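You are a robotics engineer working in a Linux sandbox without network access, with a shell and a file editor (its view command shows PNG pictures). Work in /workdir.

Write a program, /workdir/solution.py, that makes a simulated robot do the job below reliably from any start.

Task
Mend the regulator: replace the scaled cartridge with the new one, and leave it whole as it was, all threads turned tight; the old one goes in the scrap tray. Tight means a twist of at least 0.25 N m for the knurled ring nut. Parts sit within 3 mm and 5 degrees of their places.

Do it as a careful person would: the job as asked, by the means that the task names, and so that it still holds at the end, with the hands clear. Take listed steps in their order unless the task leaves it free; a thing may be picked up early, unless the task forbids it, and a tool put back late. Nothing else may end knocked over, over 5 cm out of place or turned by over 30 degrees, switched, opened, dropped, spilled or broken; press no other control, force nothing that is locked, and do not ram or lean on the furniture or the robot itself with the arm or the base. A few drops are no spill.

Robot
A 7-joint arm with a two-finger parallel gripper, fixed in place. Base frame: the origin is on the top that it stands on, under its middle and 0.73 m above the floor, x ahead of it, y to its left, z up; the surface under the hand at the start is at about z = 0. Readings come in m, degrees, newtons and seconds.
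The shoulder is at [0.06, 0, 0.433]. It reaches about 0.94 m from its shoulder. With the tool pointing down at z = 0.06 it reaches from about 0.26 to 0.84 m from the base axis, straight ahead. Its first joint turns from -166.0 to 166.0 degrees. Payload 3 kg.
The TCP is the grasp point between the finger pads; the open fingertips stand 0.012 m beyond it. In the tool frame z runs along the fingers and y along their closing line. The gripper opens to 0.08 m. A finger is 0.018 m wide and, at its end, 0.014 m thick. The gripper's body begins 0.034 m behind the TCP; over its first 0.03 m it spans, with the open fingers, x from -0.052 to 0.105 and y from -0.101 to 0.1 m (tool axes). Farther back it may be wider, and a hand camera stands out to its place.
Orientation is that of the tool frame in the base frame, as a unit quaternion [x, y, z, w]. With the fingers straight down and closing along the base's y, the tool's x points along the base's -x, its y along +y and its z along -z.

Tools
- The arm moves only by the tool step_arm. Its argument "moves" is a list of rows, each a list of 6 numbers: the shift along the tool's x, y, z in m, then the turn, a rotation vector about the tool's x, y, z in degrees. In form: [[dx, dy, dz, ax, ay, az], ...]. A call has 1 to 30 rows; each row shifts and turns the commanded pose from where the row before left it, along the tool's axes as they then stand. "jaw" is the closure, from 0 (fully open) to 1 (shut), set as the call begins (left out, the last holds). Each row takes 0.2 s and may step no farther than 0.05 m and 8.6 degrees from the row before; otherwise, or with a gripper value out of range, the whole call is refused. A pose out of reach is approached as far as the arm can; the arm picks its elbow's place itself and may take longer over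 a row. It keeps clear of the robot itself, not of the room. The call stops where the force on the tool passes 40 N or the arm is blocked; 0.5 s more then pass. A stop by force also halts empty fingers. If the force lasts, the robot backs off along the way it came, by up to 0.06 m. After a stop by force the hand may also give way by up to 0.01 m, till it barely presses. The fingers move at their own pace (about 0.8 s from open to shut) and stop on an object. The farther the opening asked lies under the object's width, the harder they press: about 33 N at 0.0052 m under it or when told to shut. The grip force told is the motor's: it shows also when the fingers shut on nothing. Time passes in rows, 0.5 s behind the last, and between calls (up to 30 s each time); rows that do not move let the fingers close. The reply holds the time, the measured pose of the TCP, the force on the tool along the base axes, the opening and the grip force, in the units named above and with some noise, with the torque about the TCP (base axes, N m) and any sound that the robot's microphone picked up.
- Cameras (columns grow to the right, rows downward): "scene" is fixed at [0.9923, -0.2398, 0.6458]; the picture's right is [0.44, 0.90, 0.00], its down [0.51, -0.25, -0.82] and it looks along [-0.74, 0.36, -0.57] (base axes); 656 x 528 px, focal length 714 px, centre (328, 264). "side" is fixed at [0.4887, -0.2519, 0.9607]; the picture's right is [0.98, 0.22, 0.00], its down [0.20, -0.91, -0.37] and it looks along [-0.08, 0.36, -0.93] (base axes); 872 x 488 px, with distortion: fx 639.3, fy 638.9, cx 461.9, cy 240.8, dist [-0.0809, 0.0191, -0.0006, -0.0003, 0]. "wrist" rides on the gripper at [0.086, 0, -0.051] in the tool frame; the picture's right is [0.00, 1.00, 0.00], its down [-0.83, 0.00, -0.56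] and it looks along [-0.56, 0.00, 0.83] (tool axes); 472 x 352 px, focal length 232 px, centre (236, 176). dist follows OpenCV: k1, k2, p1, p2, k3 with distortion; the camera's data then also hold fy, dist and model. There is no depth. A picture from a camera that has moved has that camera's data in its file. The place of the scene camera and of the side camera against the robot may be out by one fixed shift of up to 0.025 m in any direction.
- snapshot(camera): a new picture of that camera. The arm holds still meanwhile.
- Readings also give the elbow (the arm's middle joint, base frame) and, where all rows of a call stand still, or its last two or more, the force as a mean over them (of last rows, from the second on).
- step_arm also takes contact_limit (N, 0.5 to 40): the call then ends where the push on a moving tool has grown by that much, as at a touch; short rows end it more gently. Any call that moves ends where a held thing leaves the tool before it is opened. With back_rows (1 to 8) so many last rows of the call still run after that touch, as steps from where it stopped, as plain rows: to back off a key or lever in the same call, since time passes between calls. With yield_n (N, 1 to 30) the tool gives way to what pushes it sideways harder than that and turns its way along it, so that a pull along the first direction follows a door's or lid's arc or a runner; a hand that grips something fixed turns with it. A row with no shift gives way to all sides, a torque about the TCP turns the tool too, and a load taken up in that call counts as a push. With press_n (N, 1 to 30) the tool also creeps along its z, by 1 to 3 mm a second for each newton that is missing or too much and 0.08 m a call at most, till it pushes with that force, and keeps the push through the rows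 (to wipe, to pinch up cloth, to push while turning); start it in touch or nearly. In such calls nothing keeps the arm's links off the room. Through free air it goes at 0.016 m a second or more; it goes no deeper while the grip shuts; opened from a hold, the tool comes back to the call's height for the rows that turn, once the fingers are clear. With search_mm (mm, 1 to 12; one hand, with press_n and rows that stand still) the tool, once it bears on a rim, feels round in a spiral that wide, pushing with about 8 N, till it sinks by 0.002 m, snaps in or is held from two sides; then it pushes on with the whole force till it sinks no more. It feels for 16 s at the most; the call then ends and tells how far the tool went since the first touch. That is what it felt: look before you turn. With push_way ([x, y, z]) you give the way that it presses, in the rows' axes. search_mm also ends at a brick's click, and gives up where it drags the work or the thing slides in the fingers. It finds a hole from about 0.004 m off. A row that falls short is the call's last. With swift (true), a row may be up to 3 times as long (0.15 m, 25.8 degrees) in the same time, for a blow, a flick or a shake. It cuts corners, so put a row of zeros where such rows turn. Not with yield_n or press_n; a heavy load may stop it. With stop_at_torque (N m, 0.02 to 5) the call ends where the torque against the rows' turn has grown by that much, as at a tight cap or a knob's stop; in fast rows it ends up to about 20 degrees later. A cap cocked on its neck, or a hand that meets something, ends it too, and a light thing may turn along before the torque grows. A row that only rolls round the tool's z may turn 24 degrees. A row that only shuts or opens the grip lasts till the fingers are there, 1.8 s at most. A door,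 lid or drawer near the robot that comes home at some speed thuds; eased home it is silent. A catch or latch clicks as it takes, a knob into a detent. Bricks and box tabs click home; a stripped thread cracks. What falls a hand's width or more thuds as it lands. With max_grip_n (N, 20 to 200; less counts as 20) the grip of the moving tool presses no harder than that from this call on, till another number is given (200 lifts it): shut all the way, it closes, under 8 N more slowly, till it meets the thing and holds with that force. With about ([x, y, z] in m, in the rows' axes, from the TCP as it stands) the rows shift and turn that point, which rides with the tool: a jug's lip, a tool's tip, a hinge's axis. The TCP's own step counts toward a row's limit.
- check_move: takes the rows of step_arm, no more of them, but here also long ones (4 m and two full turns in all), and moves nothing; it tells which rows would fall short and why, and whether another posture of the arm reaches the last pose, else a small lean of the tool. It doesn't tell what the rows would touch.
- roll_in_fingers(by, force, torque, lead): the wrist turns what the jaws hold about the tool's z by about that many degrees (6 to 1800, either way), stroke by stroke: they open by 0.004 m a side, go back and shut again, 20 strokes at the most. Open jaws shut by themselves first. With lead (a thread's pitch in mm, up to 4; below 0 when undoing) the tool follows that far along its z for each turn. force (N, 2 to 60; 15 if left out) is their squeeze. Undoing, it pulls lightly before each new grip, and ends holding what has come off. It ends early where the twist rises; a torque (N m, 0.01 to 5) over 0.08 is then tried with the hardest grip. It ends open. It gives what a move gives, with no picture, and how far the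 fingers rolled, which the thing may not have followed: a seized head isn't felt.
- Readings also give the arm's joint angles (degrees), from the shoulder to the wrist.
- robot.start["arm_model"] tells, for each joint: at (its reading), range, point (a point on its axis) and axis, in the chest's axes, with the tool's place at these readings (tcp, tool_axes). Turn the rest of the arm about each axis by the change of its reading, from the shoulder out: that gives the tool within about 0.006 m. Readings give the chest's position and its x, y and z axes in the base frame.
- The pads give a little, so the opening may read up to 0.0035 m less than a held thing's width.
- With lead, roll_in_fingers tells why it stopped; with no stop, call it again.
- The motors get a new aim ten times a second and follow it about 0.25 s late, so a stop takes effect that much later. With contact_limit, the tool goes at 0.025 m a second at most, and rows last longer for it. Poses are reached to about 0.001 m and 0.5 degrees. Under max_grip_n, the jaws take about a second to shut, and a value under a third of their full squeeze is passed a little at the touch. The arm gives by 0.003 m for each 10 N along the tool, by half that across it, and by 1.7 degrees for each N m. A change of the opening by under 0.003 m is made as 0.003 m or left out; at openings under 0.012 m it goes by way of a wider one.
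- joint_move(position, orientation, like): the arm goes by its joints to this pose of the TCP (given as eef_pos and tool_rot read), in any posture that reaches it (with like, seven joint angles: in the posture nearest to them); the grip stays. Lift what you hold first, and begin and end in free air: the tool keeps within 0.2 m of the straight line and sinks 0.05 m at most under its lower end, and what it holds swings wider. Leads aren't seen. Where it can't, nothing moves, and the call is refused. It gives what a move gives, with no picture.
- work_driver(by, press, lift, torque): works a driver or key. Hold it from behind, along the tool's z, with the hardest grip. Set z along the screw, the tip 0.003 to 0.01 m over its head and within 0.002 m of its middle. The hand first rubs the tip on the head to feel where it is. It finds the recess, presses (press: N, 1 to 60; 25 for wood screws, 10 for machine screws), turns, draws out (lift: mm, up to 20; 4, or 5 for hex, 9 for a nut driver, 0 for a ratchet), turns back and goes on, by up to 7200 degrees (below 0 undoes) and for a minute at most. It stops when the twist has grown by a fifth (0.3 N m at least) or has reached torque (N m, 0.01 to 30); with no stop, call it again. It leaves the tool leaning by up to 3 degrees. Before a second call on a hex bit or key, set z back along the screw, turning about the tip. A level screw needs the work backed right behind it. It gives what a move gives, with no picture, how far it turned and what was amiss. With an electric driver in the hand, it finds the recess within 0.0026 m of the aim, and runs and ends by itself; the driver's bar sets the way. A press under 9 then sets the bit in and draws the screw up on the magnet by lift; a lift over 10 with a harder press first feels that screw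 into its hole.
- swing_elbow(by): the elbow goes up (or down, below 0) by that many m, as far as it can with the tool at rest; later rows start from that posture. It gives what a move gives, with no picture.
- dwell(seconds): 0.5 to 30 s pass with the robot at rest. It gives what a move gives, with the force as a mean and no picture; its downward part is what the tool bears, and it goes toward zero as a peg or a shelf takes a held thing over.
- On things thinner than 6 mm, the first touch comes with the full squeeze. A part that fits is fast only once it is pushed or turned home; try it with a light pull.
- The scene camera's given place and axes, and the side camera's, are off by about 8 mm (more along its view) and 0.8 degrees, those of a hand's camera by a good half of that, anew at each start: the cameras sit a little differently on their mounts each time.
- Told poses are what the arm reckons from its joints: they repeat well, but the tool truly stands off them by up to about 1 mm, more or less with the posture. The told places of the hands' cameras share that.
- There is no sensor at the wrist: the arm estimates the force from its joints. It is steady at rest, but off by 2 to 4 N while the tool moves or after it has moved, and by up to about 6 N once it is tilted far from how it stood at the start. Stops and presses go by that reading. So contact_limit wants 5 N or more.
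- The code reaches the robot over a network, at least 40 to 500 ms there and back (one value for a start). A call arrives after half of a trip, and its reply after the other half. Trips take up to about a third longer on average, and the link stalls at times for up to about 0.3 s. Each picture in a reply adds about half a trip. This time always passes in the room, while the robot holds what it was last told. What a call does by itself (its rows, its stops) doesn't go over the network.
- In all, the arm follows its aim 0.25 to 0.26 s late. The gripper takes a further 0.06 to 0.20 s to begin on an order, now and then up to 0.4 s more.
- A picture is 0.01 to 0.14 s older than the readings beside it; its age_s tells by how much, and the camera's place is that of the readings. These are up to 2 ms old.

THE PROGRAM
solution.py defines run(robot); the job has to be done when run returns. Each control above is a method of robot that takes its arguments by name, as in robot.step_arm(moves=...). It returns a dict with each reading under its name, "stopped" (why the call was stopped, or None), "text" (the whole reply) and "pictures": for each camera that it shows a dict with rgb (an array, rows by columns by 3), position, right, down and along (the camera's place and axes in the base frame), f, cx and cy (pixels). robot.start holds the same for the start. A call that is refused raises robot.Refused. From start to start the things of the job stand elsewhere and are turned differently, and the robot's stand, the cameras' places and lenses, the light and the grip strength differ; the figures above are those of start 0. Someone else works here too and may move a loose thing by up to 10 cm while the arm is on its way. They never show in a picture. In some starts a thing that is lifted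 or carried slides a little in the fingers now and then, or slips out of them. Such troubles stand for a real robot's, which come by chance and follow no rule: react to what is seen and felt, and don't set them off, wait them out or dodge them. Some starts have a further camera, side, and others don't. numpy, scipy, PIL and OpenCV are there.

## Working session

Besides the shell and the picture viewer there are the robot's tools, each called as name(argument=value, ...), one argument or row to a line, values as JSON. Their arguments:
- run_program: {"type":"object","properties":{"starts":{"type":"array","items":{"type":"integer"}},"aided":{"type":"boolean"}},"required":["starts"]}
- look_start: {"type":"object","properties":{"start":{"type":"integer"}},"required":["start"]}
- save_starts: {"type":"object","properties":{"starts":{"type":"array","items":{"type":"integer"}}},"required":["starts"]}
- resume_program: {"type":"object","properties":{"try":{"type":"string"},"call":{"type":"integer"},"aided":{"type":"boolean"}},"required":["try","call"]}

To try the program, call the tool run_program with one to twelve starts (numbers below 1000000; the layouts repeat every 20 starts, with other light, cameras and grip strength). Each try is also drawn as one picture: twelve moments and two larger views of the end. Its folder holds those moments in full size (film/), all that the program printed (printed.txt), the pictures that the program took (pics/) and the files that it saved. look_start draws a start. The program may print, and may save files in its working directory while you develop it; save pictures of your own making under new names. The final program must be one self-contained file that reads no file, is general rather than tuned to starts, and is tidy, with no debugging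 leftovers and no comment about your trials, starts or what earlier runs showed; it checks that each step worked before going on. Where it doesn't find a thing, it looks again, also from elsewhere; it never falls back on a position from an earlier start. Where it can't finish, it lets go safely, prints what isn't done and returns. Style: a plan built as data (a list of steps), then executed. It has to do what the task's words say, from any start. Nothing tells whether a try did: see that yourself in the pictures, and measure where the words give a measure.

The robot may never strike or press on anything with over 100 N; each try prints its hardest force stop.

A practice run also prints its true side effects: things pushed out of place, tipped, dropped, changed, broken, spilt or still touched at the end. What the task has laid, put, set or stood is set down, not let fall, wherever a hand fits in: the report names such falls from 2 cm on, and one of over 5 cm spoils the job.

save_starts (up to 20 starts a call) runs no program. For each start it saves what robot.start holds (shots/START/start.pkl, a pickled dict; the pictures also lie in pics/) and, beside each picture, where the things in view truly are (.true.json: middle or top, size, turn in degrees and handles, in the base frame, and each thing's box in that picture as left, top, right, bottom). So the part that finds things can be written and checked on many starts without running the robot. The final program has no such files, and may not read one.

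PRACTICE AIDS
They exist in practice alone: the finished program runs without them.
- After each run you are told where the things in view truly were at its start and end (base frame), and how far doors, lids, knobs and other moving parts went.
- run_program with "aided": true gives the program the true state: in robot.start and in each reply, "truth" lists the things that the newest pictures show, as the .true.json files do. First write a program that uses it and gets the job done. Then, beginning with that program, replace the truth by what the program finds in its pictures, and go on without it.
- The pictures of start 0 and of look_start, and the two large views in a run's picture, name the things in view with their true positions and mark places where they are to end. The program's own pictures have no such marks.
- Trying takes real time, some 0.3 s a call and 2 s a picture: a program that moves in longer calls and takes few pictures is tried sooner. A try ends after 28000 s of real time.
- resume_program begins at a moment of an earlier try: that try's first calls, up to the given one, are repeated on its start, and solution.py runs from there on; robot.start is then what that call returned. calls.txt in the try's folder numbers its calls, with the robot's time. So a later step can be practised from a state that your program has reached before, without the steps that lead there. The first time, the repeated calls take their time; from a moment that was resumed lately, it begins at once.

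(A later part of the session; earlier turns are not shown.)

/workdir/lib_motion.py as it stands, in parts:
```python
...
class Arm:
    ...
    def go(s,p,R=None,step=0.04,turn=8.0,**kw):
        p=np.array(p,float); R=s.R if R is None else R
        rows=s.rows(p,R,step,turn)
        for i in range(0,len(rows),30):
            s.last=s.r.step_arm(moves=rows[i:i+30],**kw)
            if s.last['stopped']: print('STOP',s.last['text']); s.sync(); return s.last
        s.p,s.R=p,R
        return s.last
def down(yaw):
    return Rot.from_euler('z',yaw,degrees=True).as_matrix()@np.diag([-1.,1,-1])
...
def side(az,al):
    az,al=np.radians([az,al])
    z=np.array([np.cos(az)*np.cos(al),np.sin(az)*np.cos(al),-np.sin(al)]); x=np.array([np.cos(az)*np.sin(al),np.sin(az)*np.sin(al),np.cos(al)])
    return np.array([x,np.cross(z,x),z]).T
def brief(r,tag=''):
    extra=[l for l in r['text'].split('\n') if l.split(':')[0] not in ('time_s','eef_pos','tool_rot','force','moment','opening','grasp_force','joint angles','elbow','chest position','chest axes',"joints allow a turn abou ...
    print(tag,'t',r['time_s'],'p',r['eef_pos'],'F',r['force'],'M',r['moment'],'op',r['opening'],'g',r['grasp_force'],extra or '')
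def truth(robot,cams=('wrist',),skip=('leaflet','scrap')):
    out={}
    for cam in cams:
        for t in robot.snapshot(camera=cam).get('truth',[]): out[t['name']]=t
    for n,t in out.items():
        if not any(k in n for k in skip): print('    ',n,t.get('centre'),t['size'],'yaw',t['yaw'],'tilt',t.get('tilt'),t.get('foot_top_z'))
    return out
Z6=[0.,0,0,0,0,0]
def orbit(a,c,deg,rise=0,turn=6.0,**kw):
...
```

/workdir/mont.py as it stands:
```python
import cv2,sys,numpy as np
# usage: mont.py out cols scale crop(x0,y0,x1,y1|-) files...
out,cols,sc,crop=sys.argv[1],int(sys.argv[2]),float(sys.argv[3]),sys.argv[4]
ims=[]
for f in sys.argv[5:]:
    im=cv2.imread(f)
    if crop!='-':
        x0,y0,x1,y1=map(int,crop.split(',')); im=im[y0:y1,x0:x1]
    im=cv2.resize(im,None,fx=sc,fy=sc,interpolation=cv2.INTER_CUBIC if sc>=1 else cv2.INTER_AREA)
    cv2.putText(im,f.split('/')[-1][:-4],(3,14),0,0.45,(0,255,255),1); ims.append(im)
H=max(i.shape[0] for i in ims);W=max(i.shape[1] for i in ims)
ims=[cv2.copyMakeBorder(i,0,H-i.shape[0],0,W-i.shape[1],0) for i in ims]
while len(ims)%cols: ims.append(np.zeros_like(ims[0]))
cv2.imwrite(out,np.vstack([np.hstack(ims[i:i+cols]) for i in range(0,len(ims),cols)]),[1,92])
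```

run_program(
  starts=[0],
  aided=true,
)

```text
start 0: the program ran to its end; ended at 25 s after 27 calls; force stops 0; side effects: none; picture: runs/005_start0/film.png
truly, at the start (base frame, m): new cartridge middle [0.608, 0.185, 0.039], turned -19.0 degrees; regulator bonnet middle [0.5, 0.055, 0.124], turned 0.0 degrees; knurled ring nut middle [0.5, 0.055, 0.08], turned 0.0 degrees; scrap top [0.237, 0.132, 0.004], turned 16.0 degrees; regulator leaflet middle [0.255, 0.358, 0.133], turned 2.0 degrees
truly, at the end (base frame, m): new cartridge middle [0.608, 0.185, 0.039], turned -19.0 degrees; regulator bonnet middle [0.5, 0.055, 0.124], turned 0.0 degrees; knurled ring nut middle [0.5, 0.055, 0.081], turned 40.0 degrees; scrap top [0.237, 0.132, 0.004], turned 16.0 degrees; scrap tray middle [0.237, 0.132, 0.015], turned 16.0 degrees; regulator leaflet middle [0.255, 0.358, 0.133], turned 2.0 degrees
0.5, 0.055, 0.08] [0.056, 0.056, 0.033] yaw 4.0 tilt 0 [0.064, 0.097]
turn t 17.0 p [0.499, 0.0509, 0.0878] F [-1.9, 1.6, 1.4] M [-0.31, 0.08, -0.32] op 0.0542 g 33.0 
turn t 17.8 p [0.4992, 0.0506, 0.0878] F [-1.7, 0.8, 1.8] M [-0.41, -0.05, -0.41] op 0.0542 g 33.3 
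turn t 18.5 p [0.4995, 0.0505, 0.0879] F [-2.8, 1.6, 1.7] M [-0.51, 0.0, -0.4] op 0.0542 g 33.1 
     new cartridge [0.608, 0.185, 0.039] [0.047, 0.047, 0.077] yaw -19.0 tilt 0 [0.0, 0.077]
     regulator bonnet [0.5, 0.055, 0.124] [0.047, 0.047, 0.074] yaw 0.0 tilt 0 [0.087, 0.161]
     knurled ring nut [0.5, 0.055, 0.08] [0.056, 0.056, 0.033] yaw 16.0 tilt 0 [0.064, 0.097]
turn t 19.4 p [0.4998, 0.0506, 0.088] F [-2.5, 1.3, 1.0] M [-0.45, -0.01, -0.33] op 0.0542 g 32.5 
turn t 20.2 p [0.5001, 0.0506, 0.088] F [-3.1, 0.6, 1.4] M [-0.46, 0.02, -0.37] op 0.0542 g 33.0 
turn t 20.9 p [0.5006, 0.0507, 0.0879] F [-2.0, 0.2, 1.8] M [-0.4, -0.05, -0.36] op 0.0542 g 32.7 
     new cartridge [0.608, 0.185, 0.039] [0.047, 0.047, 0.077] yaw -19.0 tilt 0 [0.0, 0.077]
     regulator bonnet [0.5, 0.055, 0.124] [0.047, 0.047, 0.074] yaw 0.0 tilt 0 [0.087, 0.161]
     knurled ring nut [0.5, 0.055, 0.081] [0.056, 0.056, 0.033] yaw 28.0 tilt 0 [0.064, 0.097]
turn t 21.8 p [0.5009, 0.0508, 0.0879] F [-1.6, 2.7, 0.9] M [-0.39, 0.05, -0.36] op 0.0542 g 32.4 
turn t 22.6 p [0.5013, 0.0506, 0.0881] F [-1.3, 2.7, -0.9] M [-0.07, 0.14, -0.37] op 0.0542 g 33.0 
turn t 23.3 p [0.5016, 0.0507, 0.0881] F [1.3, 2.1, -0.5] M [-0.15, 0.17, -0.33] op 0.0542 g 32.7 
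     new cartridge [0.608, 0.185, 0.039] [0.047, 0.047, 0.077] yaw -19.0 tilt 0 [0.0, 0.077]
     regulator bonnet [0.5, 0.055, 0.124] [0.047, 0.047, 0.074] yaw 0.0 tilt 0 [0.087, 0.161]
     knurled ring nut [0.5, 0.055, 0.081] [0.056, 0.056, 0.033] yaw 40.0 tilt 0 [0.064, 0.097]
     new cartridge [0.608, 0.185, 0.039] [0.047, 0.047, 0.077] yaw -19.0 tilt 0 [0.0, 0.077]
     regulator bonnet [0.5, 0.055, 0.124] [0.047, 0.047, 0.074] yaw 0.0 tilt 0 [0.087, 0.161]
     knurled ring nut [0.5, 0.055, 0.081] [0.056, 0.056, 0.033] yaw 40.0 tilt 0 [0.064, 0.097]
open t 25.2 p [0.5016, 0.0507, 0.088] F [-1.9, 0.0, -0.6] M [-0.17, 0.05, -0.35] op 0.08 g 0.0 ['mean force: [-1.99, 0.31, -0.44]']
     new cartridge [0.608, 0.185, 0.039] [0.047, 0.047, 0.077] yaw -19.0 tilt 0 [0.0, 0.077]
     regulator bonnet [0.5, 0.055, 0.124] [0.047, 0.047, 0.074] yaw 0.0 tilt 0 [0.087, 0.161]
     knurled ring nut [0.5, 0.055, 0.081] [0.056, 0.056, 0.033] yaw 40.0 tilt 0 [0.064, 0.097]
```

```bash
cd /workdir; cat runs/005_start0/printed.txt
```

```text
pre t 8.3 p [0.4743, -0.0172, 0.1125] F [-0.4, 2.1, 1.1] M [-0.36, 0.11, -0.26] op 0.08 g 0.0 
in t 11.9 p [0.4985, 0.0511, 0.0876] F [0.2, 0.0, 1.1] M [-0.3, 0.1, -0.17] op 0.08 g 0.0 
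dwell t 12.9 p [0.4986, 0.051, 0.0878] F [0.4, -0.1, 1.0] M [-0.3, 0.1, -0.15] op 0.08 g 0.0 ['mean force: [0.29, 0.05, 1.0]']
     new cartridge [0.608, 0.185, 0.039] [0.047, 0.047, 0.077] yaw -19.0 tilt 0 [0.0, 0.077]
     regulator bonnet [0.5, 0.055, 0.124] [0.047, 0.047, 0.074] yaw 0.0 tilt 0 [0.087, 0.161]
     knurled ring nut [0.5, 0.055, 0.08] [0.056, 0.056, 0.033] yaw 0.0 tilt 0 [0.064, 0.097]
grip t 15.3 p [0.4983, 0.0511, 0.0878] F [0.1, 0.2, 0.9] M [-0.33, -0.09, -0.24] op 0.0542 g 32.3 ['mean force: [0.15, 0.06, 1.2]']
turn t 16.1 p [0.4986, 0.051, 0.0878] F [-0.9, 0.5, 1.9] M [-0.33, 0.2, -0.19] op 0.0542 g 32.9 
     new cartridge [0.608, 0.185, 0.039] [0.047, 0.047, 0.077] yaw -19.0 tilt 0 [0.0, 0.077]
     regulator bonnet [0.5, 0.055, 0.124] [0.047, 0.047, 0.074] yaw 0.0 tilt 0 [0.087, 0.161]
     knurled ring nut [0.5, 0.055, 0.08] [0.056, 0.056, 0.033] yaw 4.0 tilt 0 [0.064, 0.097]
turn t 17.0 p [0.499, 0.0509, 0.0878] F [-1.9, 1.6, 1.4] M [-0.31, 0.08, -0.32] op 0.0542 g 33.0 
turn t 17.8 p [0.4992, 0.0506, 0.0878] F [-1.7, 0.8, 1.8] M [-0.41, -0.05, -0.41] op 0.0542 g 33.3 
turn t 18.5 p [0.4995, 0.0505, 0.0879] F [-2.8, 1.6, 1.7] M [-0.51, 0.0, -0.4] op 0.0542 g 33.1 
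     new cartridge [0.608, 0.185, 0.039] [0.047, 0.047, 0.077] yaw -19.0 tilt 0 [0.0, 0.077]
     regulator bonnet [0.5, 0.055, 0.124] [0.047, 0.047, 0.074] yaw 0.0 tilt 0 [0.087, 0.161]
     knurled ring nut [0.5, 0.055, 0.08] [0.056, 0.056, 0.033] yaw 16.0 tilt 0 [0.064, 0.097]
turn t 19.4 p [0.4998, 0.0506, 0.088] F [-2.5, 1.3, 1.0] M [-0.45, -0.01, -0.33] op 0.0542 g 32.5 
turn t 20.2 p [0.5001, 0.0506, 0.088] F [-3.1, 0.6, 1.4] M [-0.46, 0.02, -0.37] op 0.0542 g 33.0 
turn t 20.9 p [0.5006, 0.0507, 0.0879] F [-2.0, 0.2, 1.8] M [-0.4, -0.05, -0.36] op 0.0542 g 32.7 
     new cartridge [0.608, 0.185, 0.039] [0.047, 0.047, 0.077] yaw -19.0 tilt 0 [0.0, 0.077]
     regulator bonnet [0.5, 0.055, 0.124] [0.047, 0.047, 0.074] yaw 0.0 tilt 0 [0.087, 0.161]
     knurled ring nut [0.5, 0.055, 0.081] [0.056, 0.056, 0.033] yaw 28.0 tilt 0 [0.064, 0.097]
turn t 21.8 p [0.5009, 0.0508, 0.0879] F [-1.6, 2.7, 0.9] M [-0.39, 0.05, -0.36] op 0.0542 g 32.4 
turn t 22.6 p [0.5013, 0.0506, 0.0881] F [-1.3, 2.7, -0.9] M [-0.07, 0.14, -0.37] op 0.0542 g 33.0 
turn t 23.3 p [0.5016, 0.0507, 0.0881] F [1.3, 2.1, -0.5] M [-0.15, 0.17, -0.33] op 0.0542 g 32.7 
     new cartridge [0.608, 0.185, 0.039] [0.047, 0.047, 0.077] yaw -19.0 tilt 0 [0.0, 0.077]
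     regulator bonnet [0.5, 0.055, 0.124] [0.047, 0.047, 0.074] yaw 0.0 tilt 0 [0.087, 0.161]
     knurled ring nut [0.5, 0.055, 0.081] [0.056, 0.056, 0.033] yaw 40.0 tilt 0 [0.064, 0.097]
     new cartridge [0.608, 0.185, 0.039] [0.047, 0.047, 0.077] yaw -19.0 tilt 0 [0.0, 0.077]
     regulator bonnet [0.5, 0.055, 0.124] [0.047, 0.047, 0.074] yaw 0.0 tilt 0 [0.087, 0.161]
     knurled ring nut [0.5, 0.055, 0.081] [0.056, 0.056, 0.033] yaw 40.0 tilt 0 [0.064, 0.097]
open t 25.2 p [0.5016, 0.0507, 0.088] F [-1.9, 0.0, -0.6] M [-0.17, 0.05, -0.35] op 0.08 g 0.0 ['mean force: [-1.99, 0.31, -0.44]']
     new cartridge [0.608, 0.185, 0.039] [0.047, 0.047, 0.077] yaw -19.0 tilt 0 [0.0, 0.077]
     regulator bonnet [0.5, 0.055, 0.124] [0.047, 0.047, 0.074] yaw 0.0 tilt 0 [0.087, 0.161]
     knurled ring nut [0.5, 0.055, 0.081] [0.056, 0.056, 0.033] yaw 40.0 tilt 0 [0.064, 0.097]
```

```bash
cd /workdir; cat lib_motion.py > solution.py; cat >> solution.py <<'E'
def nut(robot):
    t={t['name']:t for t in robot.snapshot(camera='wrist')['truth']}
    return [(t[n]['centre'],t[n]['yaw'],t[n]['tilt'],t[n]['foot_top_z']) for n in ('knurled ring nut','regulator bonnet') if n in t]
def run(robot):
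    a=Arm(robot)
    c=np.array([0.5,0.055,0.087])
    a.go([0.5,-0.05,0.3],down(0))
    a.go([0.5,-0.05,0.25],down(-90))
    R=side(50,18)
    a.go(c-R[:,2]*0.08,R)
    a.go(c-R[:,2]*0.004,contact_limit=6)
    for k in range(14):
        robot.step_arm(moves=[Z6],jaw=1.0)
        r=orbit(a,c,90,rise=0.0005)
        f=r['force'],r['moment'],r['opening'],r['stopped']
        r=robot.step_arm(moves=[Z6],jaw=0.1)
        print(k,*f,nut(robot))
        r=orbit(a,c,-90,turn=8)
        if r['stopped']: brief(r); break
    truth(robot,('wrist','scene'))
E
```

```text
(no output)
```

run_program(
  starts=[0],
  aided=true,
)

```text
start 0: the program ran to its end; ended at 153 s after 76 calls; force stops 0; side effects: none; picture: runs/006_start0/film.png
truly, at the start (base frame, m): new cartridge middle [0.608, 0.185, 0.039], turned -19.0 degrees; regulator bonnet middle [0.5, 0.055, 0.124], turned 0.0 degrees; knurled ring nut middle [0.5, 0.055, 0.08], turned 0.0 degrees; scrap top [0.237, 0.132, 0.004], turned 16.0 degrees; regulator leaflet middle [0.255, 0.358, 0.133], turned 2.0 degrees
truly, at the end (base frame, m): new cartridge middle [0.608, 0.185, 0.039], turned -19.0 degrees; regulator bonnet middle [0.5, 0.055, 0.124], turned 0.0 degrees; knurled ring nut middle [0.5, 0.055, 0.086], turned -175.0 degrees; scrap top [0.237, 0.132, 0.004], turned 16.0 degrees; scrap tray middle [0.237, 0.132, 0.015], turned 16.0 degrees; regulator leaflet middle [0.255, 0.358, 0.133], turned 2.0 degrees
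0 [-0.7, 4.3, 2.0] [-0.1, 0.11, -0.29] 0.0542 None [([0.5, 0.055, 0.081], 91.0, 0, [0.064, 0.097]), ([0.5, 0.055, 0.124], 0.0, 0, [0.087, 0.161])]
1 [2.0, 4.1, -1.1] [-0.2, 0.02, -0.27] 0.054 None [([0.5, 0.055, 0.081], -178.0, 0, [0.065, 0.098]), ([0.5, 0.055, 0.124], 0.0, 0, [0.087, 0.161])]
2 [-1.3, 5.4, 1.6] [-0.18, -0.13, -0.42] 0.054 None [([0.5, 0.055, 0.082], -88.0, 0, [0.065, 0.098]), ([0.5, 0.055, 0.124], 0.0, 0, [0.087, 0.161])]
3 [2.4, 4.8, 0.8] [-0.18, 0.02, -0.34] 0.0537 None [([0.5, 0.055, 0.082], 3.0, 0, [0.066, 0.099]), ([0.5, 0.055, 0.124], 0.0, 0, [0.087, 0.161])]
4 [1.4, 5.0, 0.0] [-0.12, 0.03, -0.47] 0.0537 None [([0.5, 0.055, 0.083], 93.0, 0, [0.066, 0.099]), ([0.5, 0.055, 0.124], 0.0, 0, [0.087, 0.161])]
5 [4.1, 5.7, -1.0] [-0.19, -0.04, -0.41] 0.0537 None [([0.5, 0.055, 0.083], -177.0, 0, [0.067, 0.1]), ([0.5, 0.055, 0.124], 0.0, 0, [0.087, 0.161])]
6 [4.0, 6.4, 0.1] [-0.29, -0.11, -0.36] 0.0537 None [([0.5, 0.055, 0.084], -87.0, 0, [0.067, 0.1]), ([0.5, 0.055, 0.124], 0.0, 0, [0.087, 0.161])]
7 [4.2, 7.6, -0.7] [-0.28, -0.07, -0.44] 0.0537 None [([0.5, 0.055, 0.084], 4.0, 0, [0.068, 0.101]), ([0.5, 0.055, 0.124], 0.0, 0, [0.087, 0.161])]
8 [5.8, 8.9, -0.1] [-0.34, -0.08, -0.33] 0.0535 None [([0.5, 0.055, 0.085], 94.0, 0, [0.068, 0.101]), ([0.5, 0.055, 0.124], 0.0, 0, [0.087, 0.161])]
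9 [7.7, 9.7, -0.3] [-0.31, -0.03, -0.46] 0.0535 None [([0.5, 0.055, 0.085], -176.0, 0, [0.069, 0.102]), ([0.5, 0.055, 0.124], 0.0, 0, [0.087, 0.161])]
10 [7.3, 9.3, -0.8] [0.07, -0.03, -0.38] 0.0535 None [([0.5, 0.055, 0.086], -86.0, 0, [0.069, 0.102]), ([0.5, 0.055, 0.124], 0.0, 0, [0.087, 0.161])]
11 [6.6, 9.8, -0.9] [0.04, -0.22, -0.47] 0.0535 None [([0.5, 0.055, 0.086], 4.0, 0, [0.07, 0.103]), ([0.5, 0.055, 0.124], 0.0, 0, [0.087, 0.161])]
12 [6.5, 11.1, -0.6] [0.03, -0.29, -0.37] 0.0535 None [([0.5, 0.055, 0.086], 95.0, 0, [0.07, 0.103]), ([0.5, 0.055, 0.124], 0.0, 0, [0.087, 0.161])]
13 [8.2, 10.8, -0.3] [0.09, -0.13, -0.44] 0.0535 None [([0.5, 0.055, 0.086], -175.0, 0, [0.07, 0.103]), ([0.5, 0.055, 0.124], 0.0, 0, [0.087, 0.161])]
     new cartridge [0.608, 0.185, 0.039] [0.047, 0.047, 0.077] yaw -19.0 tilt 0 [0.0, 0.077]
     regulator bonnet [0.5, 0.055, 0.124] [0.047, 0.047, 0.074] yaw 0.0 tilt 0 [0.087, 0.161]
     knurled ring nut [0.5, 0.055, 0.086] [0.056, 0.056, 0.033] yaw -175.0 tilt 0 [0.07, 0.103]
```

```bash
cd /workdir
tail -5 runs/006_start0/calls.txt; cat lib_motion.py > solution.py; cat >> solution.py <<'E'
def run(robot):
    a=Arm(robot); brief(a.last)
    a.go(a.p-a.R[:,2]*0.07,jaw=0.0)
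    a.go([0.5,-0.03,0.25])
    a.go([0.5,0.055,0.25],down(-90)); brief(a.last); print(a.last['tool_rot'])
    a.go([0.5,0.055,0.19]); 
    a.go([0.5,0.055,0.138],contact_limit=6); brief(a.last)
    brief(robot.step_arm(moves=[Z6],jaw=1.0))
    for dz in (0.004,0.006,0.02,0.03,0.03):
        brief(a.go(a.p+[0,0,dz],step=0.005)); truth(robot,('wrist','scene'),skip=('leaflet','scrap','new'))
E
```

```text
72 149.1 s step_arm
73 149.2 s snapshot
74 152.3 s step_arm
75 152.4 s snapshot
76 152.5 s snapshot
```

resume_program(
  try="006_start0",
  call=74,
  aided=true,
)

```text
start 0: the program ran to its end; ended at 170 s after 21 calls; force stops 0; side effects: pv bonnet is still touched; picture: runs/007_start0/film.png
truly, at the start (base frame, m): new cartridge middle [0.608, 0.185, 0.039], turned -19.0 degrees; regulator bonnet middle [0.5, 0.055, 0.124], turned 0.0 degrees; knurled ring nut middle [0.5, 0.055, 0.08], turned 0.0 degrees; scrap top [0.237, 0.132, 0.004], turned 16.0 degrees; regulator leaflet middle [0.255, 0.358, 0.133], turned 2.0 degrees
truly, at the end (base frame, m): new cartridge middle [0.608, 0.185, 0.039], turned -19.0 degrees; slip ring middle [0.5, 0.055, 0.083], turned 0.0 degrees; spring seat middle [0.5, 0.055, 0.091], turned 0.0 degrees; steel spring middle [0.5, 0.055, 0.114], turned 0.0 degrees; spring button middle [0.5, 0.055, 0.137], turned 0.0 degrees; regulator bonnet middle [0.499, 0.054, 0.214], turned 0.0 degrees; knurled ring nut middle [0.5, 0.055, 0.17], turned -175.0 degrees; scaled cartridge middle [0.5, 0.055, 0.074], turned 0.0 degrees; scrap top [0.237, 0.132, 0.004], turned 16.0 degrees; scrap tray middle [0.237, 0.132, 0.015], turned 16.0 degrees; regulator leaflet middle [0.255, 0.358, 0.133],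 turned 2.0 degrees
9, 1.3, 0.5] M [-0.19, -0.01, 0.07] op 0.037 g 33.0 ['mean force: [0.87, 1.28, 0.39]']
 t 163.0 p [0.4996, 0.0557, 0.1417] F [0.2, 0.5, -2.1] M [-0.1, -0.08, -0.08] op 0.037 g 32.9 
     regulator bonnet [0.5, 0.055, 0.128] [0.047, 0.047, 0.074] yaw 0.0 tilt 0 [0.091, 0.165]
     knurled ring nut [0.5, 0.055, 0.086] [0.056, 0.056, 0.033] yaw -175.0 tilt 0 [0.07, 0.103]
 t 164.2 p [0.4992, 0.0556, 0.1475] F [1.2, -0.2, -4.7] M [-0.15, 0.03, -0.09] op 0.037 g 33.1 
     regulator bonnet [0.499, 0.055, 0.134] [0.047, 0.047, 0.074] yaw 0.0 tilt 0 [0.097, 0.171]
     knurled ring nut [0.5, 0.055, 0.09] [0.056, 0.056, 0.033] yaw -175.0 tilt 0 [0.074, 0.107]
 t 165.8 p [0.5, 0.0555, 0.1681] F [0.2, 1.1, -4.2] M [-0.15, 0.02, -0.08] op 0.037 g 33.5 
     slip ring [0.5, 0.055, 0.083] [0.047, 0.047, 0.009] yaw 0.0 tilt 0 [0.078, 0.087]
     regulator bonnet [0.5, 0.055, 0.154] [0.047, 0.047, 0.074] yaw 0.0 tilt 0 [0.117, 0.191]
     knurled ring nut [0.5, 0.055, 0.11] [0.056, 0.056, 0.033] yaw -175.0 tilt 0 [0.094, 0.127]
     scaled cartridge [0.5, 0.055, 0.074] [0.047, 0.047, 0.077] yaw 0.0 tilt 0 [0.035, 0.112]
 t 167.8 p [0.4994, 0.056, 0.1979] F [0.3, 0.2, -4.5] M [-0.1, -0.02, -0.05] op 0.037 g 33.1 
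     slip ring [0.5, 0.055, 0.083] [0.047, 0.047, 0.009] yaw 0.0 tilt 0 [0.078, 0.087]
     spring seat [0.5, 0.055, 0.091] [0.03, 0.03, 0.017] yaw 0.0 tilt 0 [0.082, 0.099]
     regulator bonnet [0.5, 0.055, 0.184] [0.047, 0.047, 0.074] yaw 0.0 tilt 0 [0.147, 0.221]
     knurled ring nut [0.5, 0.055, 0.141] [0.056, 0.056, 0.033] yaw -175.0 tilt 0 [0.124, 0.157]
     scaled cartridge [0.5, 0.055, 0.074] [0.047, 0.047, 0.077] yaw 0.0 tilt 0 [0.035, 0.112]
     steel spring [0.5, 0.055, 0.114] [0.025, 0.025, 0.04] yaw 0.0 tilt 0 [0.094, 0.134]
 t 169.7 p [0.4995, 0.0554, 0.2281] F [1.0, 0.9, -4.2] M [-0.18, 0.03, -0.15] op 0.037 g 33.1 
     slip ring [0.5, 0.055, 0.083] [0.047, 0.047, 0.009] yaw 0.0 tilt 0 [0.078, 0.087]
     spring seat [0.5, 0.055, 0.091] [0.03, 0.03, 0.017] yaw 0.0 tilt 0 [0.082, 0.099]
     steel spring [0.5, 0.055, 0.114] [0.025, 0.025, 0.04] yaw 0.0 tilt 0 [0.094, 0.134]
     regulator bonnet [0.499, 0.054, 0.214] [0.047, 0.047, 0.074] yaw 0.0 tilt 0 [0.177, 0.251]
     knurled ring nut [0.5, 0.055, 0.17] [0.056, 0.056, 0.033] yaw -175.0 tilt 0 [0.154, 0.187]
     scaled cartridge [0.5, 0.055, 0.074] [0.047, 0.047, 0.077] yaw 0.0 tilt 0 [0.035, 0.112]
     spring button [0.5, 0.055, 0.137] [0.027, 0.027, 0.017] yaw 0.0 tilt 0 [0.128, 0.145]
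```

```bash
cd /workdir
tail -3 runs/007_start0/calls.txt; cat lib_motion.py > solution.py; cat >> solution.py <<'E'
import json
def tr(robot,name):
    r=robot.snapshot(camera='wrist')
    for t in r['truth']:
        if name in t['name']: print('     ',name,t['centre'],t['yaw'],t['tilt'],t['foot_top_z'])
def jaw(w): return 1-w/0.08
def run(robot):
    a=Arm(robot); a.R=down(-90)
    a.go([0.5,-0.07,0.24]); a.go([0.60,-0.07,0.10]); 
    a.go([0.60,-0.07,0.076],step=0.01);
    brief(a.go([0.60,-0.07,0.049],contact_limit=8),'bonnet down')
    robot.step_arm(moves=[Z6],jaw=0.0); tr(robot,'bonnet')
    a.go([0.60,-0.07,0.11]);tr(robot,'nut'); a.go([0.60,-0.07,0.2])
    parts=[('button',0.128,0.143,0.53),('steel spring',0.094,0.122,0.47),('seat',0.082,0.0985,0.41),('slip',0.078,0.0905,0.34),('scaled',0.035,0.105,0.60)]
    for name,foot,z,x in parts:
        y=-0.07 if name!='scaled' else -0.15
        a.go([0.5,0.055,0.2])
        a.go([0.5,0.055,z+0.04]); robot.snapshot(camera='wrist')
        a.go([0.5,0.0,z+0.01]); robot.snapshot(camera='wrist')
        a.go([0.5,0.055,z+0.01]);
        a.go([0.5,0.055,z],contact_limit=6)
        brief(robot.step_arm(moves=[Z6],jaw=1.0),name)
        brief(a.go([0.5,0.055,z+0.02],step=0.004)); 
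        a.go([0.5,0.055,z+0.06],step=0.01); tr(robot,name)
        a.go([x,y,z+0.06]); a.go([x,y,z-foot+0.01]); 
        brief(a.go([x,y,z-foot],contact_limit=6))
        robot.step_arm(moves=[Z6],jaw=0.0); tr(robot,name)
        a.go([x,y,0.10]); tr(robot,name); a.go([x,y,0.2])
    a.go([0.5,0.055,0.2]); a.go([0.5,0.055,0.1]); robot.snapshot(camera='wrist'); a.go([0.5,0.11,0.1]); robot.snapshot(camera='wrist')
    a.go([0.5,0.11,0.2]); a.go([0.48,-0.07,0.2]); truth(robot,('wrist','scene','side'))
E
```

```text
93 169.7 s step_arm
94 169.8 s snapshot
95 169.9 s snapshot
```

resume_program(
  try="007_start0",
  call=93,
  aided=true,
)

```text
start 0: the program ran to its end; ended at 278 s after 114 calls; force stops 1, the hardest at 40 N; side effects: none; picture: runs/008_start0/film.png
truly, at the start (base frame, m): new cartridge middle [0.608, 0.185, 0.039], turned -19.0 degrees; regulator bonnet middle [0.5, 0.055, 0.124], turned 0.0 degrees; knurled ring nut middle [0.5, 0.055, 0.08], turned 0.0 degrees; scrap top [0.237, 0.132, 0.004], turned 16.0 degrees; regulator leaflet middle [0.255, 0.358, 0.133], turned 2.0 degrees
truly, at the end (base frame, m): new cartridge middle [0.608, 0.185, 0.039], turned -19.0 degrees; slip ring middle [0.34, -0.07, 0.005], turned -15.0 degrees; spring seat middle [0.41, -0.07, 0.009], turned 0.0 degrees; steel spring middle [0.485, -0.07, 0.02], turned 0.0 degrees; spring button middle [0.542, -0.067, 0.009], turned 6.0 degrees; regulator bonnet middle [0.615, -0.072, 0.037], turned -5.0 degrees; knurled ring nut middle [0.614, -0.072, 0.017], turned -180.0 degrees; scaled cartridge middle [0.5, 0.055, 0.074], turned 0.0 degrees; scrap top [0.237, 0.132, 0.004], turned 16.0 degrees; scrap tray middle [0.237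, 0.132, 0.015], turned 16.0 degrees; regulator leaflet middle [0.255, 0.358, 0.133], turned 2.0 degrees; burner jacket middle [0.193, -0.325, 0.047], turned 90.0 degrees
4994, 0.0553, 0.1095] F [0.4, 1.6, -2.5] M [-0.26, 0.0, -0.09] op 0.0447 g 32.6 ['stops so far: 1, the hardest at 40 N']
      slip [0.5, 0.055, 0.142] -15.0 0 [0.137, 0.147]
STOP time_s: 247.5
eef_pos: [0.3401, -0.0704, 0.0126]
tool_rot: [0.706, 0.708, 0.003, -0.003]
force: [0.3, 0.3, -0.4]
moment: [0.09, -0.08, 0.02]
opening: 0.0447
grasp_force: 33.1
joint angles: [-15.2, 43.6, 0.6, 159.8, -0.1, -23.3, 75.1]
elbow: [0.328, -0.072, 0.605]
joints allow a turn about the tool's z of: [100.0, -340.0]
chest position: [-0.0, -0.0, 0.4331]
chest axes: [[1.0, 0.0, 0.0], [0.0, 1.0, 0.0], [0.0, 0.0, 1.0]]
stops so far: 1, the hardest at 40 N
stopped in row 1: the force on the tool changed by as much as was asked; the commanded pose now lies on the row's line, as far along as the tool got
 t 247.5 p [0.3401, -0.0704, 0.0126] F [0.3, 0.3, -0.4] M [0.09, -0.08, 0.02] op 0.0447 g 33.1 ['stops so far: 1, the hardest at 40 N', "stopped in row 1: the force on the tool changed by as much as was asked; the commanded pose now lies on the row's line, as far along as the tool got"]
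      slip [0.34, -0.07, 0.005] -15.0 0 [0.0, 0.009]
      slip [0.34, -0.07, 0.005] -15.0 0 [0.0, 0.009]
scaled t 260.5 p [0.455, 0.0208, 0.1037] F [0.0, 0.7, 0.4] M [-0.15, -0.11, -0.04] op 0.0 g 25.2 ['mean force: [0.17, 0.66, 0.42]', 'stops so far: 1, the hardest at 40 N']
 t 262.2 p [0.455, 0.0208, 0.1232] F [-0.2, 0.4, -3.0] M [-0.05, -0.05, -0.19] op 0.0 g 25.8 ['stops so far: 1, the hardest at 40 N']
      scaled [0.5, 0.055, 0.074] 0.0 0 [0.035, 0.112]
 t 267.0 p [0.4969, -0.0647, 0.0674] F [0.1, 0.3, -0.2] M [-0.16, 0.02, 0.04] op 0.0 g 25.7 ['stops so far: 1, the hardest at 40 N']
     new cartridge [0.608, 0.185, 0.039] [0.047, 0.047, 0.077] yaw -19.0 tilt 0 [0.0, 0.077]
     slip ring [0.34, -0.07, 0.005] [0.047, 0.047, 0.009] yaw -15.0 tilt 0 [0.0, 0.009]
     spring seat [0.41, -0.07, 0.009] [0.03, 0.03, 0.017] yaw 0.0 tilt 0 [0.0, 0.017]
     steel spring [0.485, -0.07, 0.02] [0.025, 0.025, 0.04] yaw 0.0 tilt 0 [0.0, 0.04]
     spring button [0.542, -0.067, 0.009] [0.027, 0.027, 0.017] yaw 6.0 tilt 0 [0.0, 0.017]
     regulator bonnet [0.615, -0.072, 0.037] [0.047, 0.047, 0.074] yaw -5.0 tilt 0 [0.0, 0.074]
     knurled ring nut [0.614, -0.072, 0.017] [0.056, 0.056, 0.033] yaw -180.0 tilt 0 [0.0, 0.033]
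     scaled cartridge [0.5, 0.055, 0.074] [0.047, 0.047, 0.077] yaw 0.0 tilt 0 [0.035, 0.112]
     burner jacket [0.193, -0.325, 0.047] [0.1, 0.1, 0.094] yaw 90.0 tilt 0 [0.0, 0.094]
```

```bash
cd /workdir; grep -v -E "^(eef_pos|tool_rot|force|moment|opening|grasp_force|elbow|joints allow|chest|joint angles|stops so)" runs/008_start0/printed.txt | cut -c1-200 | head -48;  P=runs/008_start0/pics; ls $P/*wrist.png | wc -l;  python3 mont.py v/a.jpg 7 1.0 96,60,376,320 $(ls $P/*wrist.png )
```

```text
STOP time_s: 175.9
stopped in row 1: the force on the tool changed by as much as was asked; the commanded pose now lies on the row's line, as far along as the tool got
bonnet down t 175.9 p [0.6003, -0.0696, 0.0509] F [0.3, 0.5, 0.4] M [-0.06, -0.04, 0.12] op 0.037 g 33.2 ["stopped in row 1: the force on the tool changed by as much as was asked; the commanded pose n
      bonnet [0.6, -0.071, 0.037] 0.0 0 [0.0, 0.074]
      nut [0.6, -0.071, 0.017] -175.0 0 [0.0, 0.033]
button t 186.3 p [0.5002, 0.0557, 0.1429] F [1.1, 0.2, -0.5] M [-0.06, 0.14, 0.1] op 0.026 g 33.2 ['mean force: [1.13, 0.2, -0.32]']
 t 187.8 p [0.5, 0.0559, 0.163] F [0.2, 0.2, -3.0] M [-0.1, 0.06, -0.17] op 0.026 g 33.4 
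      button [0.5, 0.055, 0.197] 0.0 0 [0.188, 0.205]
STOP time_s: 192.6
stopped in row 5: the force on the tool passed its limit at 40 N (the readings are from after the stop); the commanded pose is now the measured one
STOP time_s: 193.7
stopped in row 1: the force on the tool changed by as much as was asked; the commanded pose now lies on the row's line, as far along as the tool got
 t 193.7 p [0.5322, -0.0707, 0.0394] F [1.5, 0.5, 0.5] M [-0.16, -0.04, -0.02] op 0.026 g 32.9 ['stops so far: 1, the hardest at 40 N', "stopped in row 1: the force on the tool changed by as much as w
      button [0.531, -0.071, 0.009] 0.0 0 [0.0, 0.017]
      button [0.531, -0.071, 0.009] 0.0 0 [0.0, 0.017]
steel spring t 204.0 p [0.4998, 0.0549, 0.1221] F [0.8, 0.4, 0.2] M [0.01, 0.09, 0.08] op 0.025 g 32.8 ['mean force: [0.69, 0.36, 0.12]', 'stops so far: 1, the hardest at 40 N']
 t 205.6 p [0.4996, 0.0556, 0.1421] F [0.9, 0.9, -2.6] M [-0.16, 0.08, -0.13] op 0.025 g 33.0 ['stops so far: 1, the hardest at 40 N']
      steel spring [0.5, 0.055, 0.174] 0.0 0 [0.154, 0.194]
 t 210.9 p [0.4687, -0.0694, 0.0281] F [0.7, 0.4, 0.3] M [-0.07, -0.02, -0.02] op 0.025 g 33.3 ['stops so far: 1, the hardest at 40 N']
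      steel spring [0.468, -0.07, 0.02] 0.0 0 [0.0, 0.04]
      steel spring [0.468, -0.07, 0.02] 0.0 0 [0.0, 0.04]
seat t 221.8 p [0.4989, 0.0548, 0.0985] F [-0.3, 0.1, 0.1] M [-0.03, 0.03, 0.01] op 0.0445 g 32.8 ['mean force: [-0.22, 0.1, 0.27]', 'stops so far: 1, the hardest at 40 N']
STOP time_s: 222.6
stopped in row 3: the held thing left the tool; the commanded pose is now the measured one
 t 222.6 p [0.4989, 0.055, 0.1049] F [1.1, -0.4, -2.4] M [-0.02, 0.05, -0.15] op 0.029 g 32.5 ['stops so far: 1, the hardest at 40 N', 'stopped in row 3: the held thing left the tool; the commanded po
      seat [0.5, 0.055, 0.145] 0.0 0 [0.136, 0.153]
STOP time_s: 228.3
stopped in row 1: the force on the tool changed by as much as was asked; the commanded pose now lies on the row's line, as far along as the tool got
 t 228.3 p [0.4104, -0.0701, 0.0219] F [0.2, 0.4, -2.0] M [-0.08, 0.07, 0.08] op 0.0288 g 33.0 ['stops so far: 1, the hardest at 40 N', "stopped in row 1: the force on the tool changed by as much as w
      seat [0.41, -0.07, 0.009] 0.0 0 [0.0, 0.017]
      seat [0.41, -0.07, 0.009] 0.0 0 [0.0, 0.017]
slip t 239.6 p [0.4995, 0.0553, 0.0905] F [0.5, 0.6, 0.4] M [-0.17, -0.08, 0.04] op 0.0447 g 32.5 ['mean force: [0.39, 0.39, 0.77]', 'stops so far: 1, the hardest at 40 N']
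 t 241.4 p [0.4994, 0.0553, 0.1095] F [0.4, 1.6, -2.5] M [-0.26, 0.0, -0.09] op 0.0447 g 32.6 ['stops so far: 1, the hardest at 40 N']
      slip [0.5, 0.055, 0.142] -15.0 0 [0.137, 0.147]
STOP time_s: 247.5
stopped in row 1: the force on the tool changed by as much as was asked; the commanded pose now lies on the row's line, as far along as the tool got
 t 247.5 p [0.3401, -0.0704, 0.0126] F [0.3, 0.3, -0.4] M [0.09, -0.08, 0.02] op 0.0447 g 33.1 ['stops so far: 1, the hardest at 40 N', "stopped in row 1: the force on the tool changed by as much as w
      slip [0.34, -0.07, 0.005] -15.0 0 [0.0, 0.009]
      slip [0.34, -0.07, 0.005] -15.0 0 [0.0, 0.009]
scaled t 260.5 p [0.455, 0.0208, 0.1037] F [0.0, 0.7, 0.4] M [-0.15, -0.11, -0.04] op 0.0 g 25.2 ['mean force: [0.17, 0.66, 0.42]', 'stops so far: 1, the hardest at 40 N']
 t 262.2 p [0.455, 0.0208, 0.1232] F [-0.2, 0.4, -3.0] M [-0.05, -0.05, -0.19] op 0.0 g 25.8 ['stops so far: 1, the hardest at 40 N']
      scaled [0.5, 0.055, 0.074] 0.0 0 [0.035, 0.112]
 t 267.0 p [0.4969, -0.0647, 0.0674] F [0.1, 0.3, -0.2] M [-0.16, 0.02, 0.04] op 0.0 g 25.7 ['stops so far: 1, the hardest at 40 N']
     new cartridge [0.608, 0.185, 0.039] [0.047, 0.047, 0.077] yaw -19.0 tilt 0 [0.0, 0.077]
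     slip ring [0.34, -0.07, 0.005] [0.047, 0.047, 0.009] yaw -15.0 tilt 0 [0.0, 0.009]
     spring seat [0.41, -0.07, 0.009] [0.03, 0.03, 0.017] yaw 0.0 tilt 0 [0.0, 0.017]
     steel spring [0.485, -0.07, 0.02] [0.025, 0.025, 0.04] yaw 0.0 tilt 0 [0.0, 0.04]
     spring button [0.542, -0.067, 0.009] [0.027, 0.027, 0.017] yaw 6.0 tilt 0 [0.0, 0.017]
30
```

View /workdir/v/a.jpg

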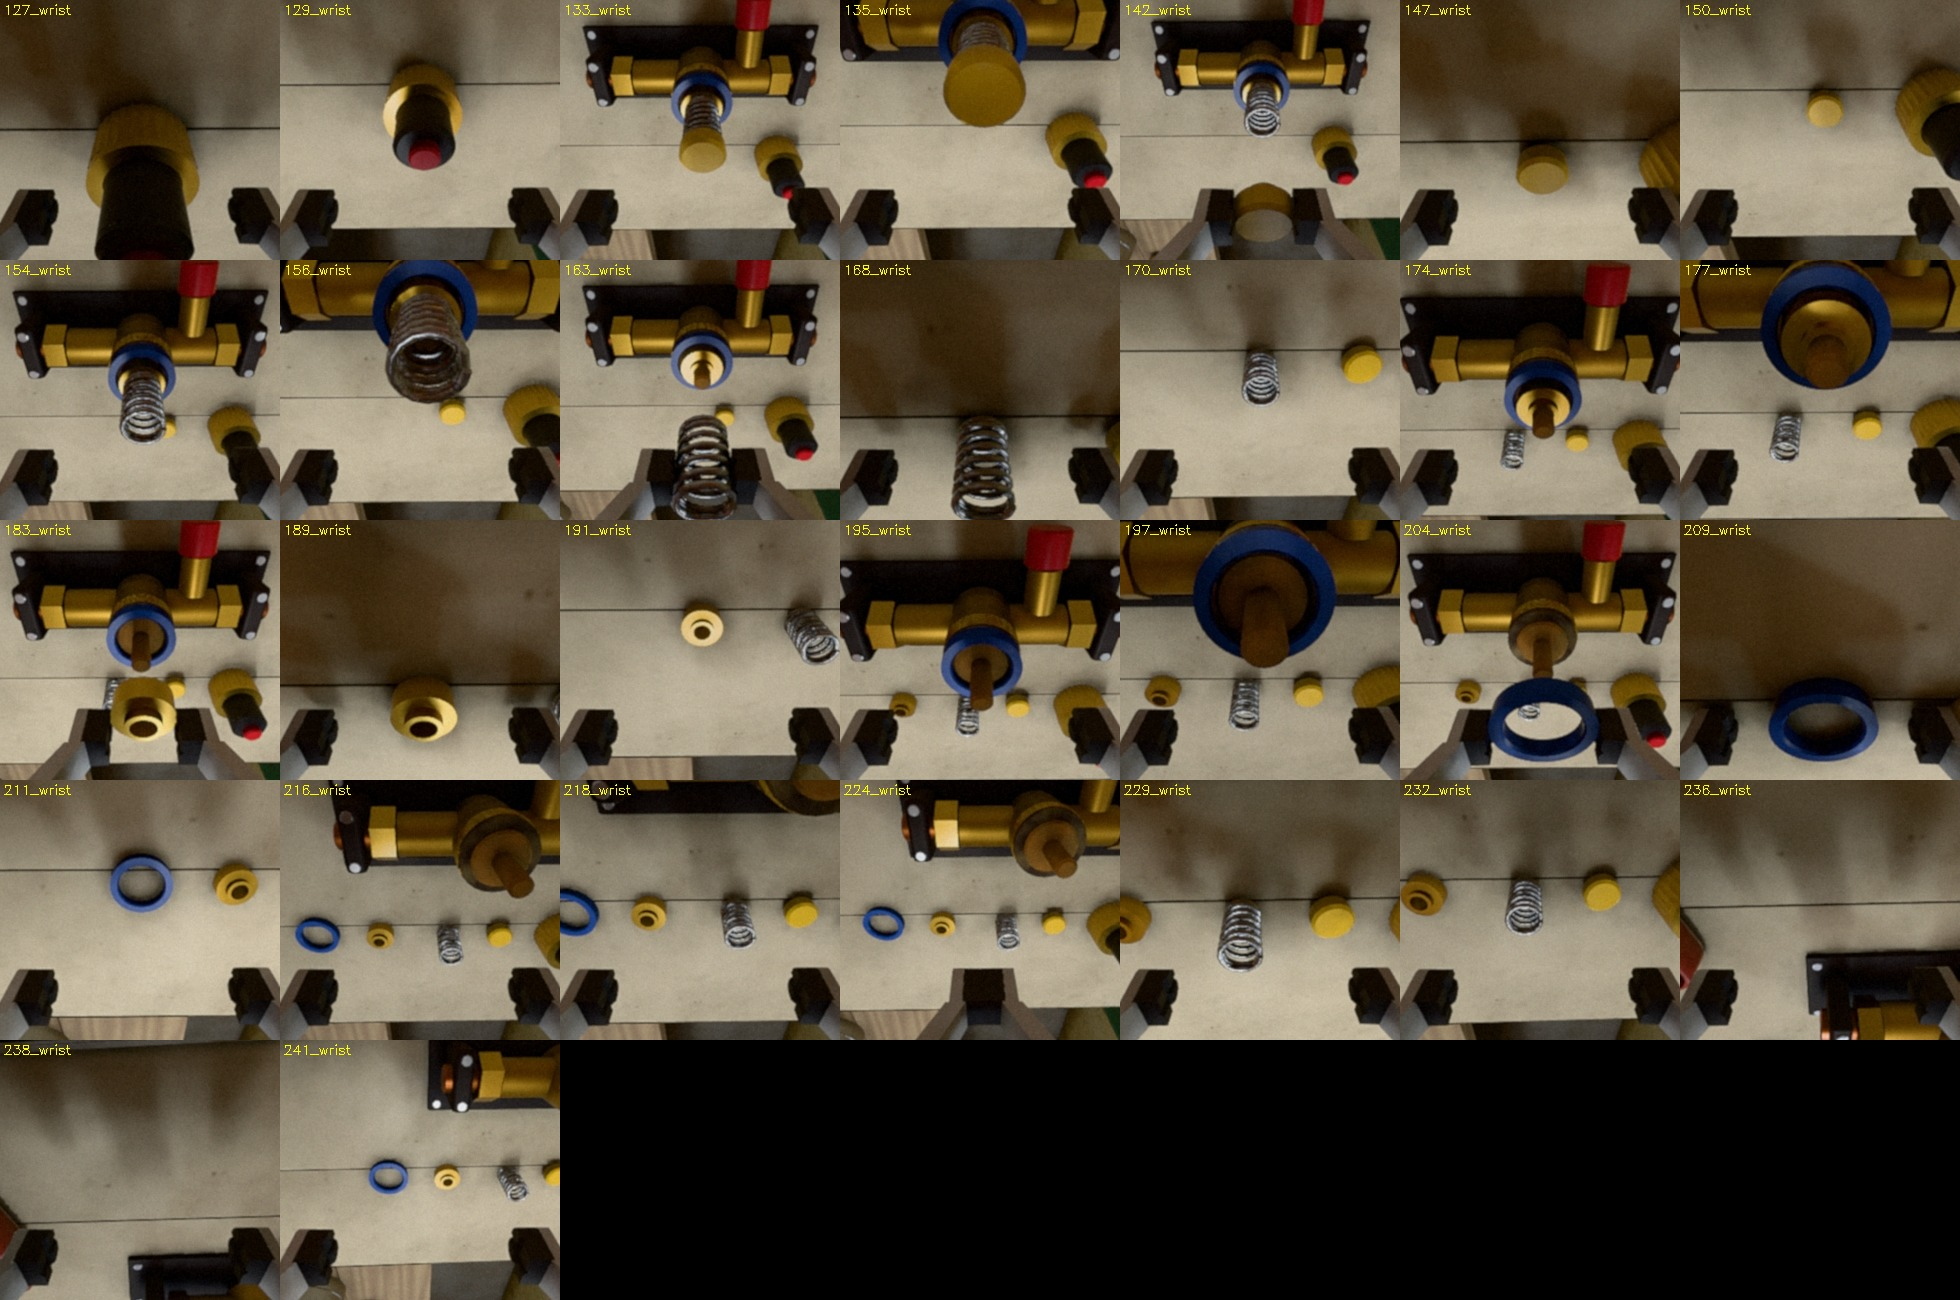

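```bash
cd /workdir
cat lib_motion.py > solution.py; cat >> solution.py <<'E'
def err(a,tag):
    r=a.last
    print(tag,((np.array(r['eef_pos'])-a.p)*1000).round(1),np.degrees(Rot.from_matrix(Rot.from_quat(r['tool_rot']).as_matrix()@a.R.T).as_rotvec()).round(2),r['force'],r['moment'],r['stopped'])
def run(robot):
    a=Arm(robot)
    c=np.array([0.5,0.055,0.25])
    a.go([0.5,-0.05,0.3],down(0)); err(a,'a')
    a.go([0.5,-0.05,0.25],down(-90)); err(a,'b')
    R=side(50,18)
    a.go(c-R[:,2]*0.004,R); err(a,'c')
    for k in range(3):
        a.last=robot.step_arm(moves=[Z6],jaw=0.5); err(a,'jaw')
        orbit(a,c,90); err(a,'fw')
        a.last=robot.step_arm(moves=[Z6],jaw=0.1); err(a,'jaw')
        orbit(a,c,-90,turn=8); err(a,'bw')
    a.go([0.5,-0.07,0.25],down(-90)); err(a,'d')
    a.go([0.34,-0.07,0.1]); err(a,'e')
    a.go([0.34,-0.07,0.02]); err(a,'e');  brief(a.last)
    a.go([0.34,-0.07,0.1]); err(a,'e');  brief(a.last)
    a.go([0.34,-0.07,0.2]); err(a,'e');  brief(a.last)
    a.go([0.5,0.055,0.2]); err(a,'e');  brief(a.last)
    print(a.last.keys())
E
```

```text
(no output)
```

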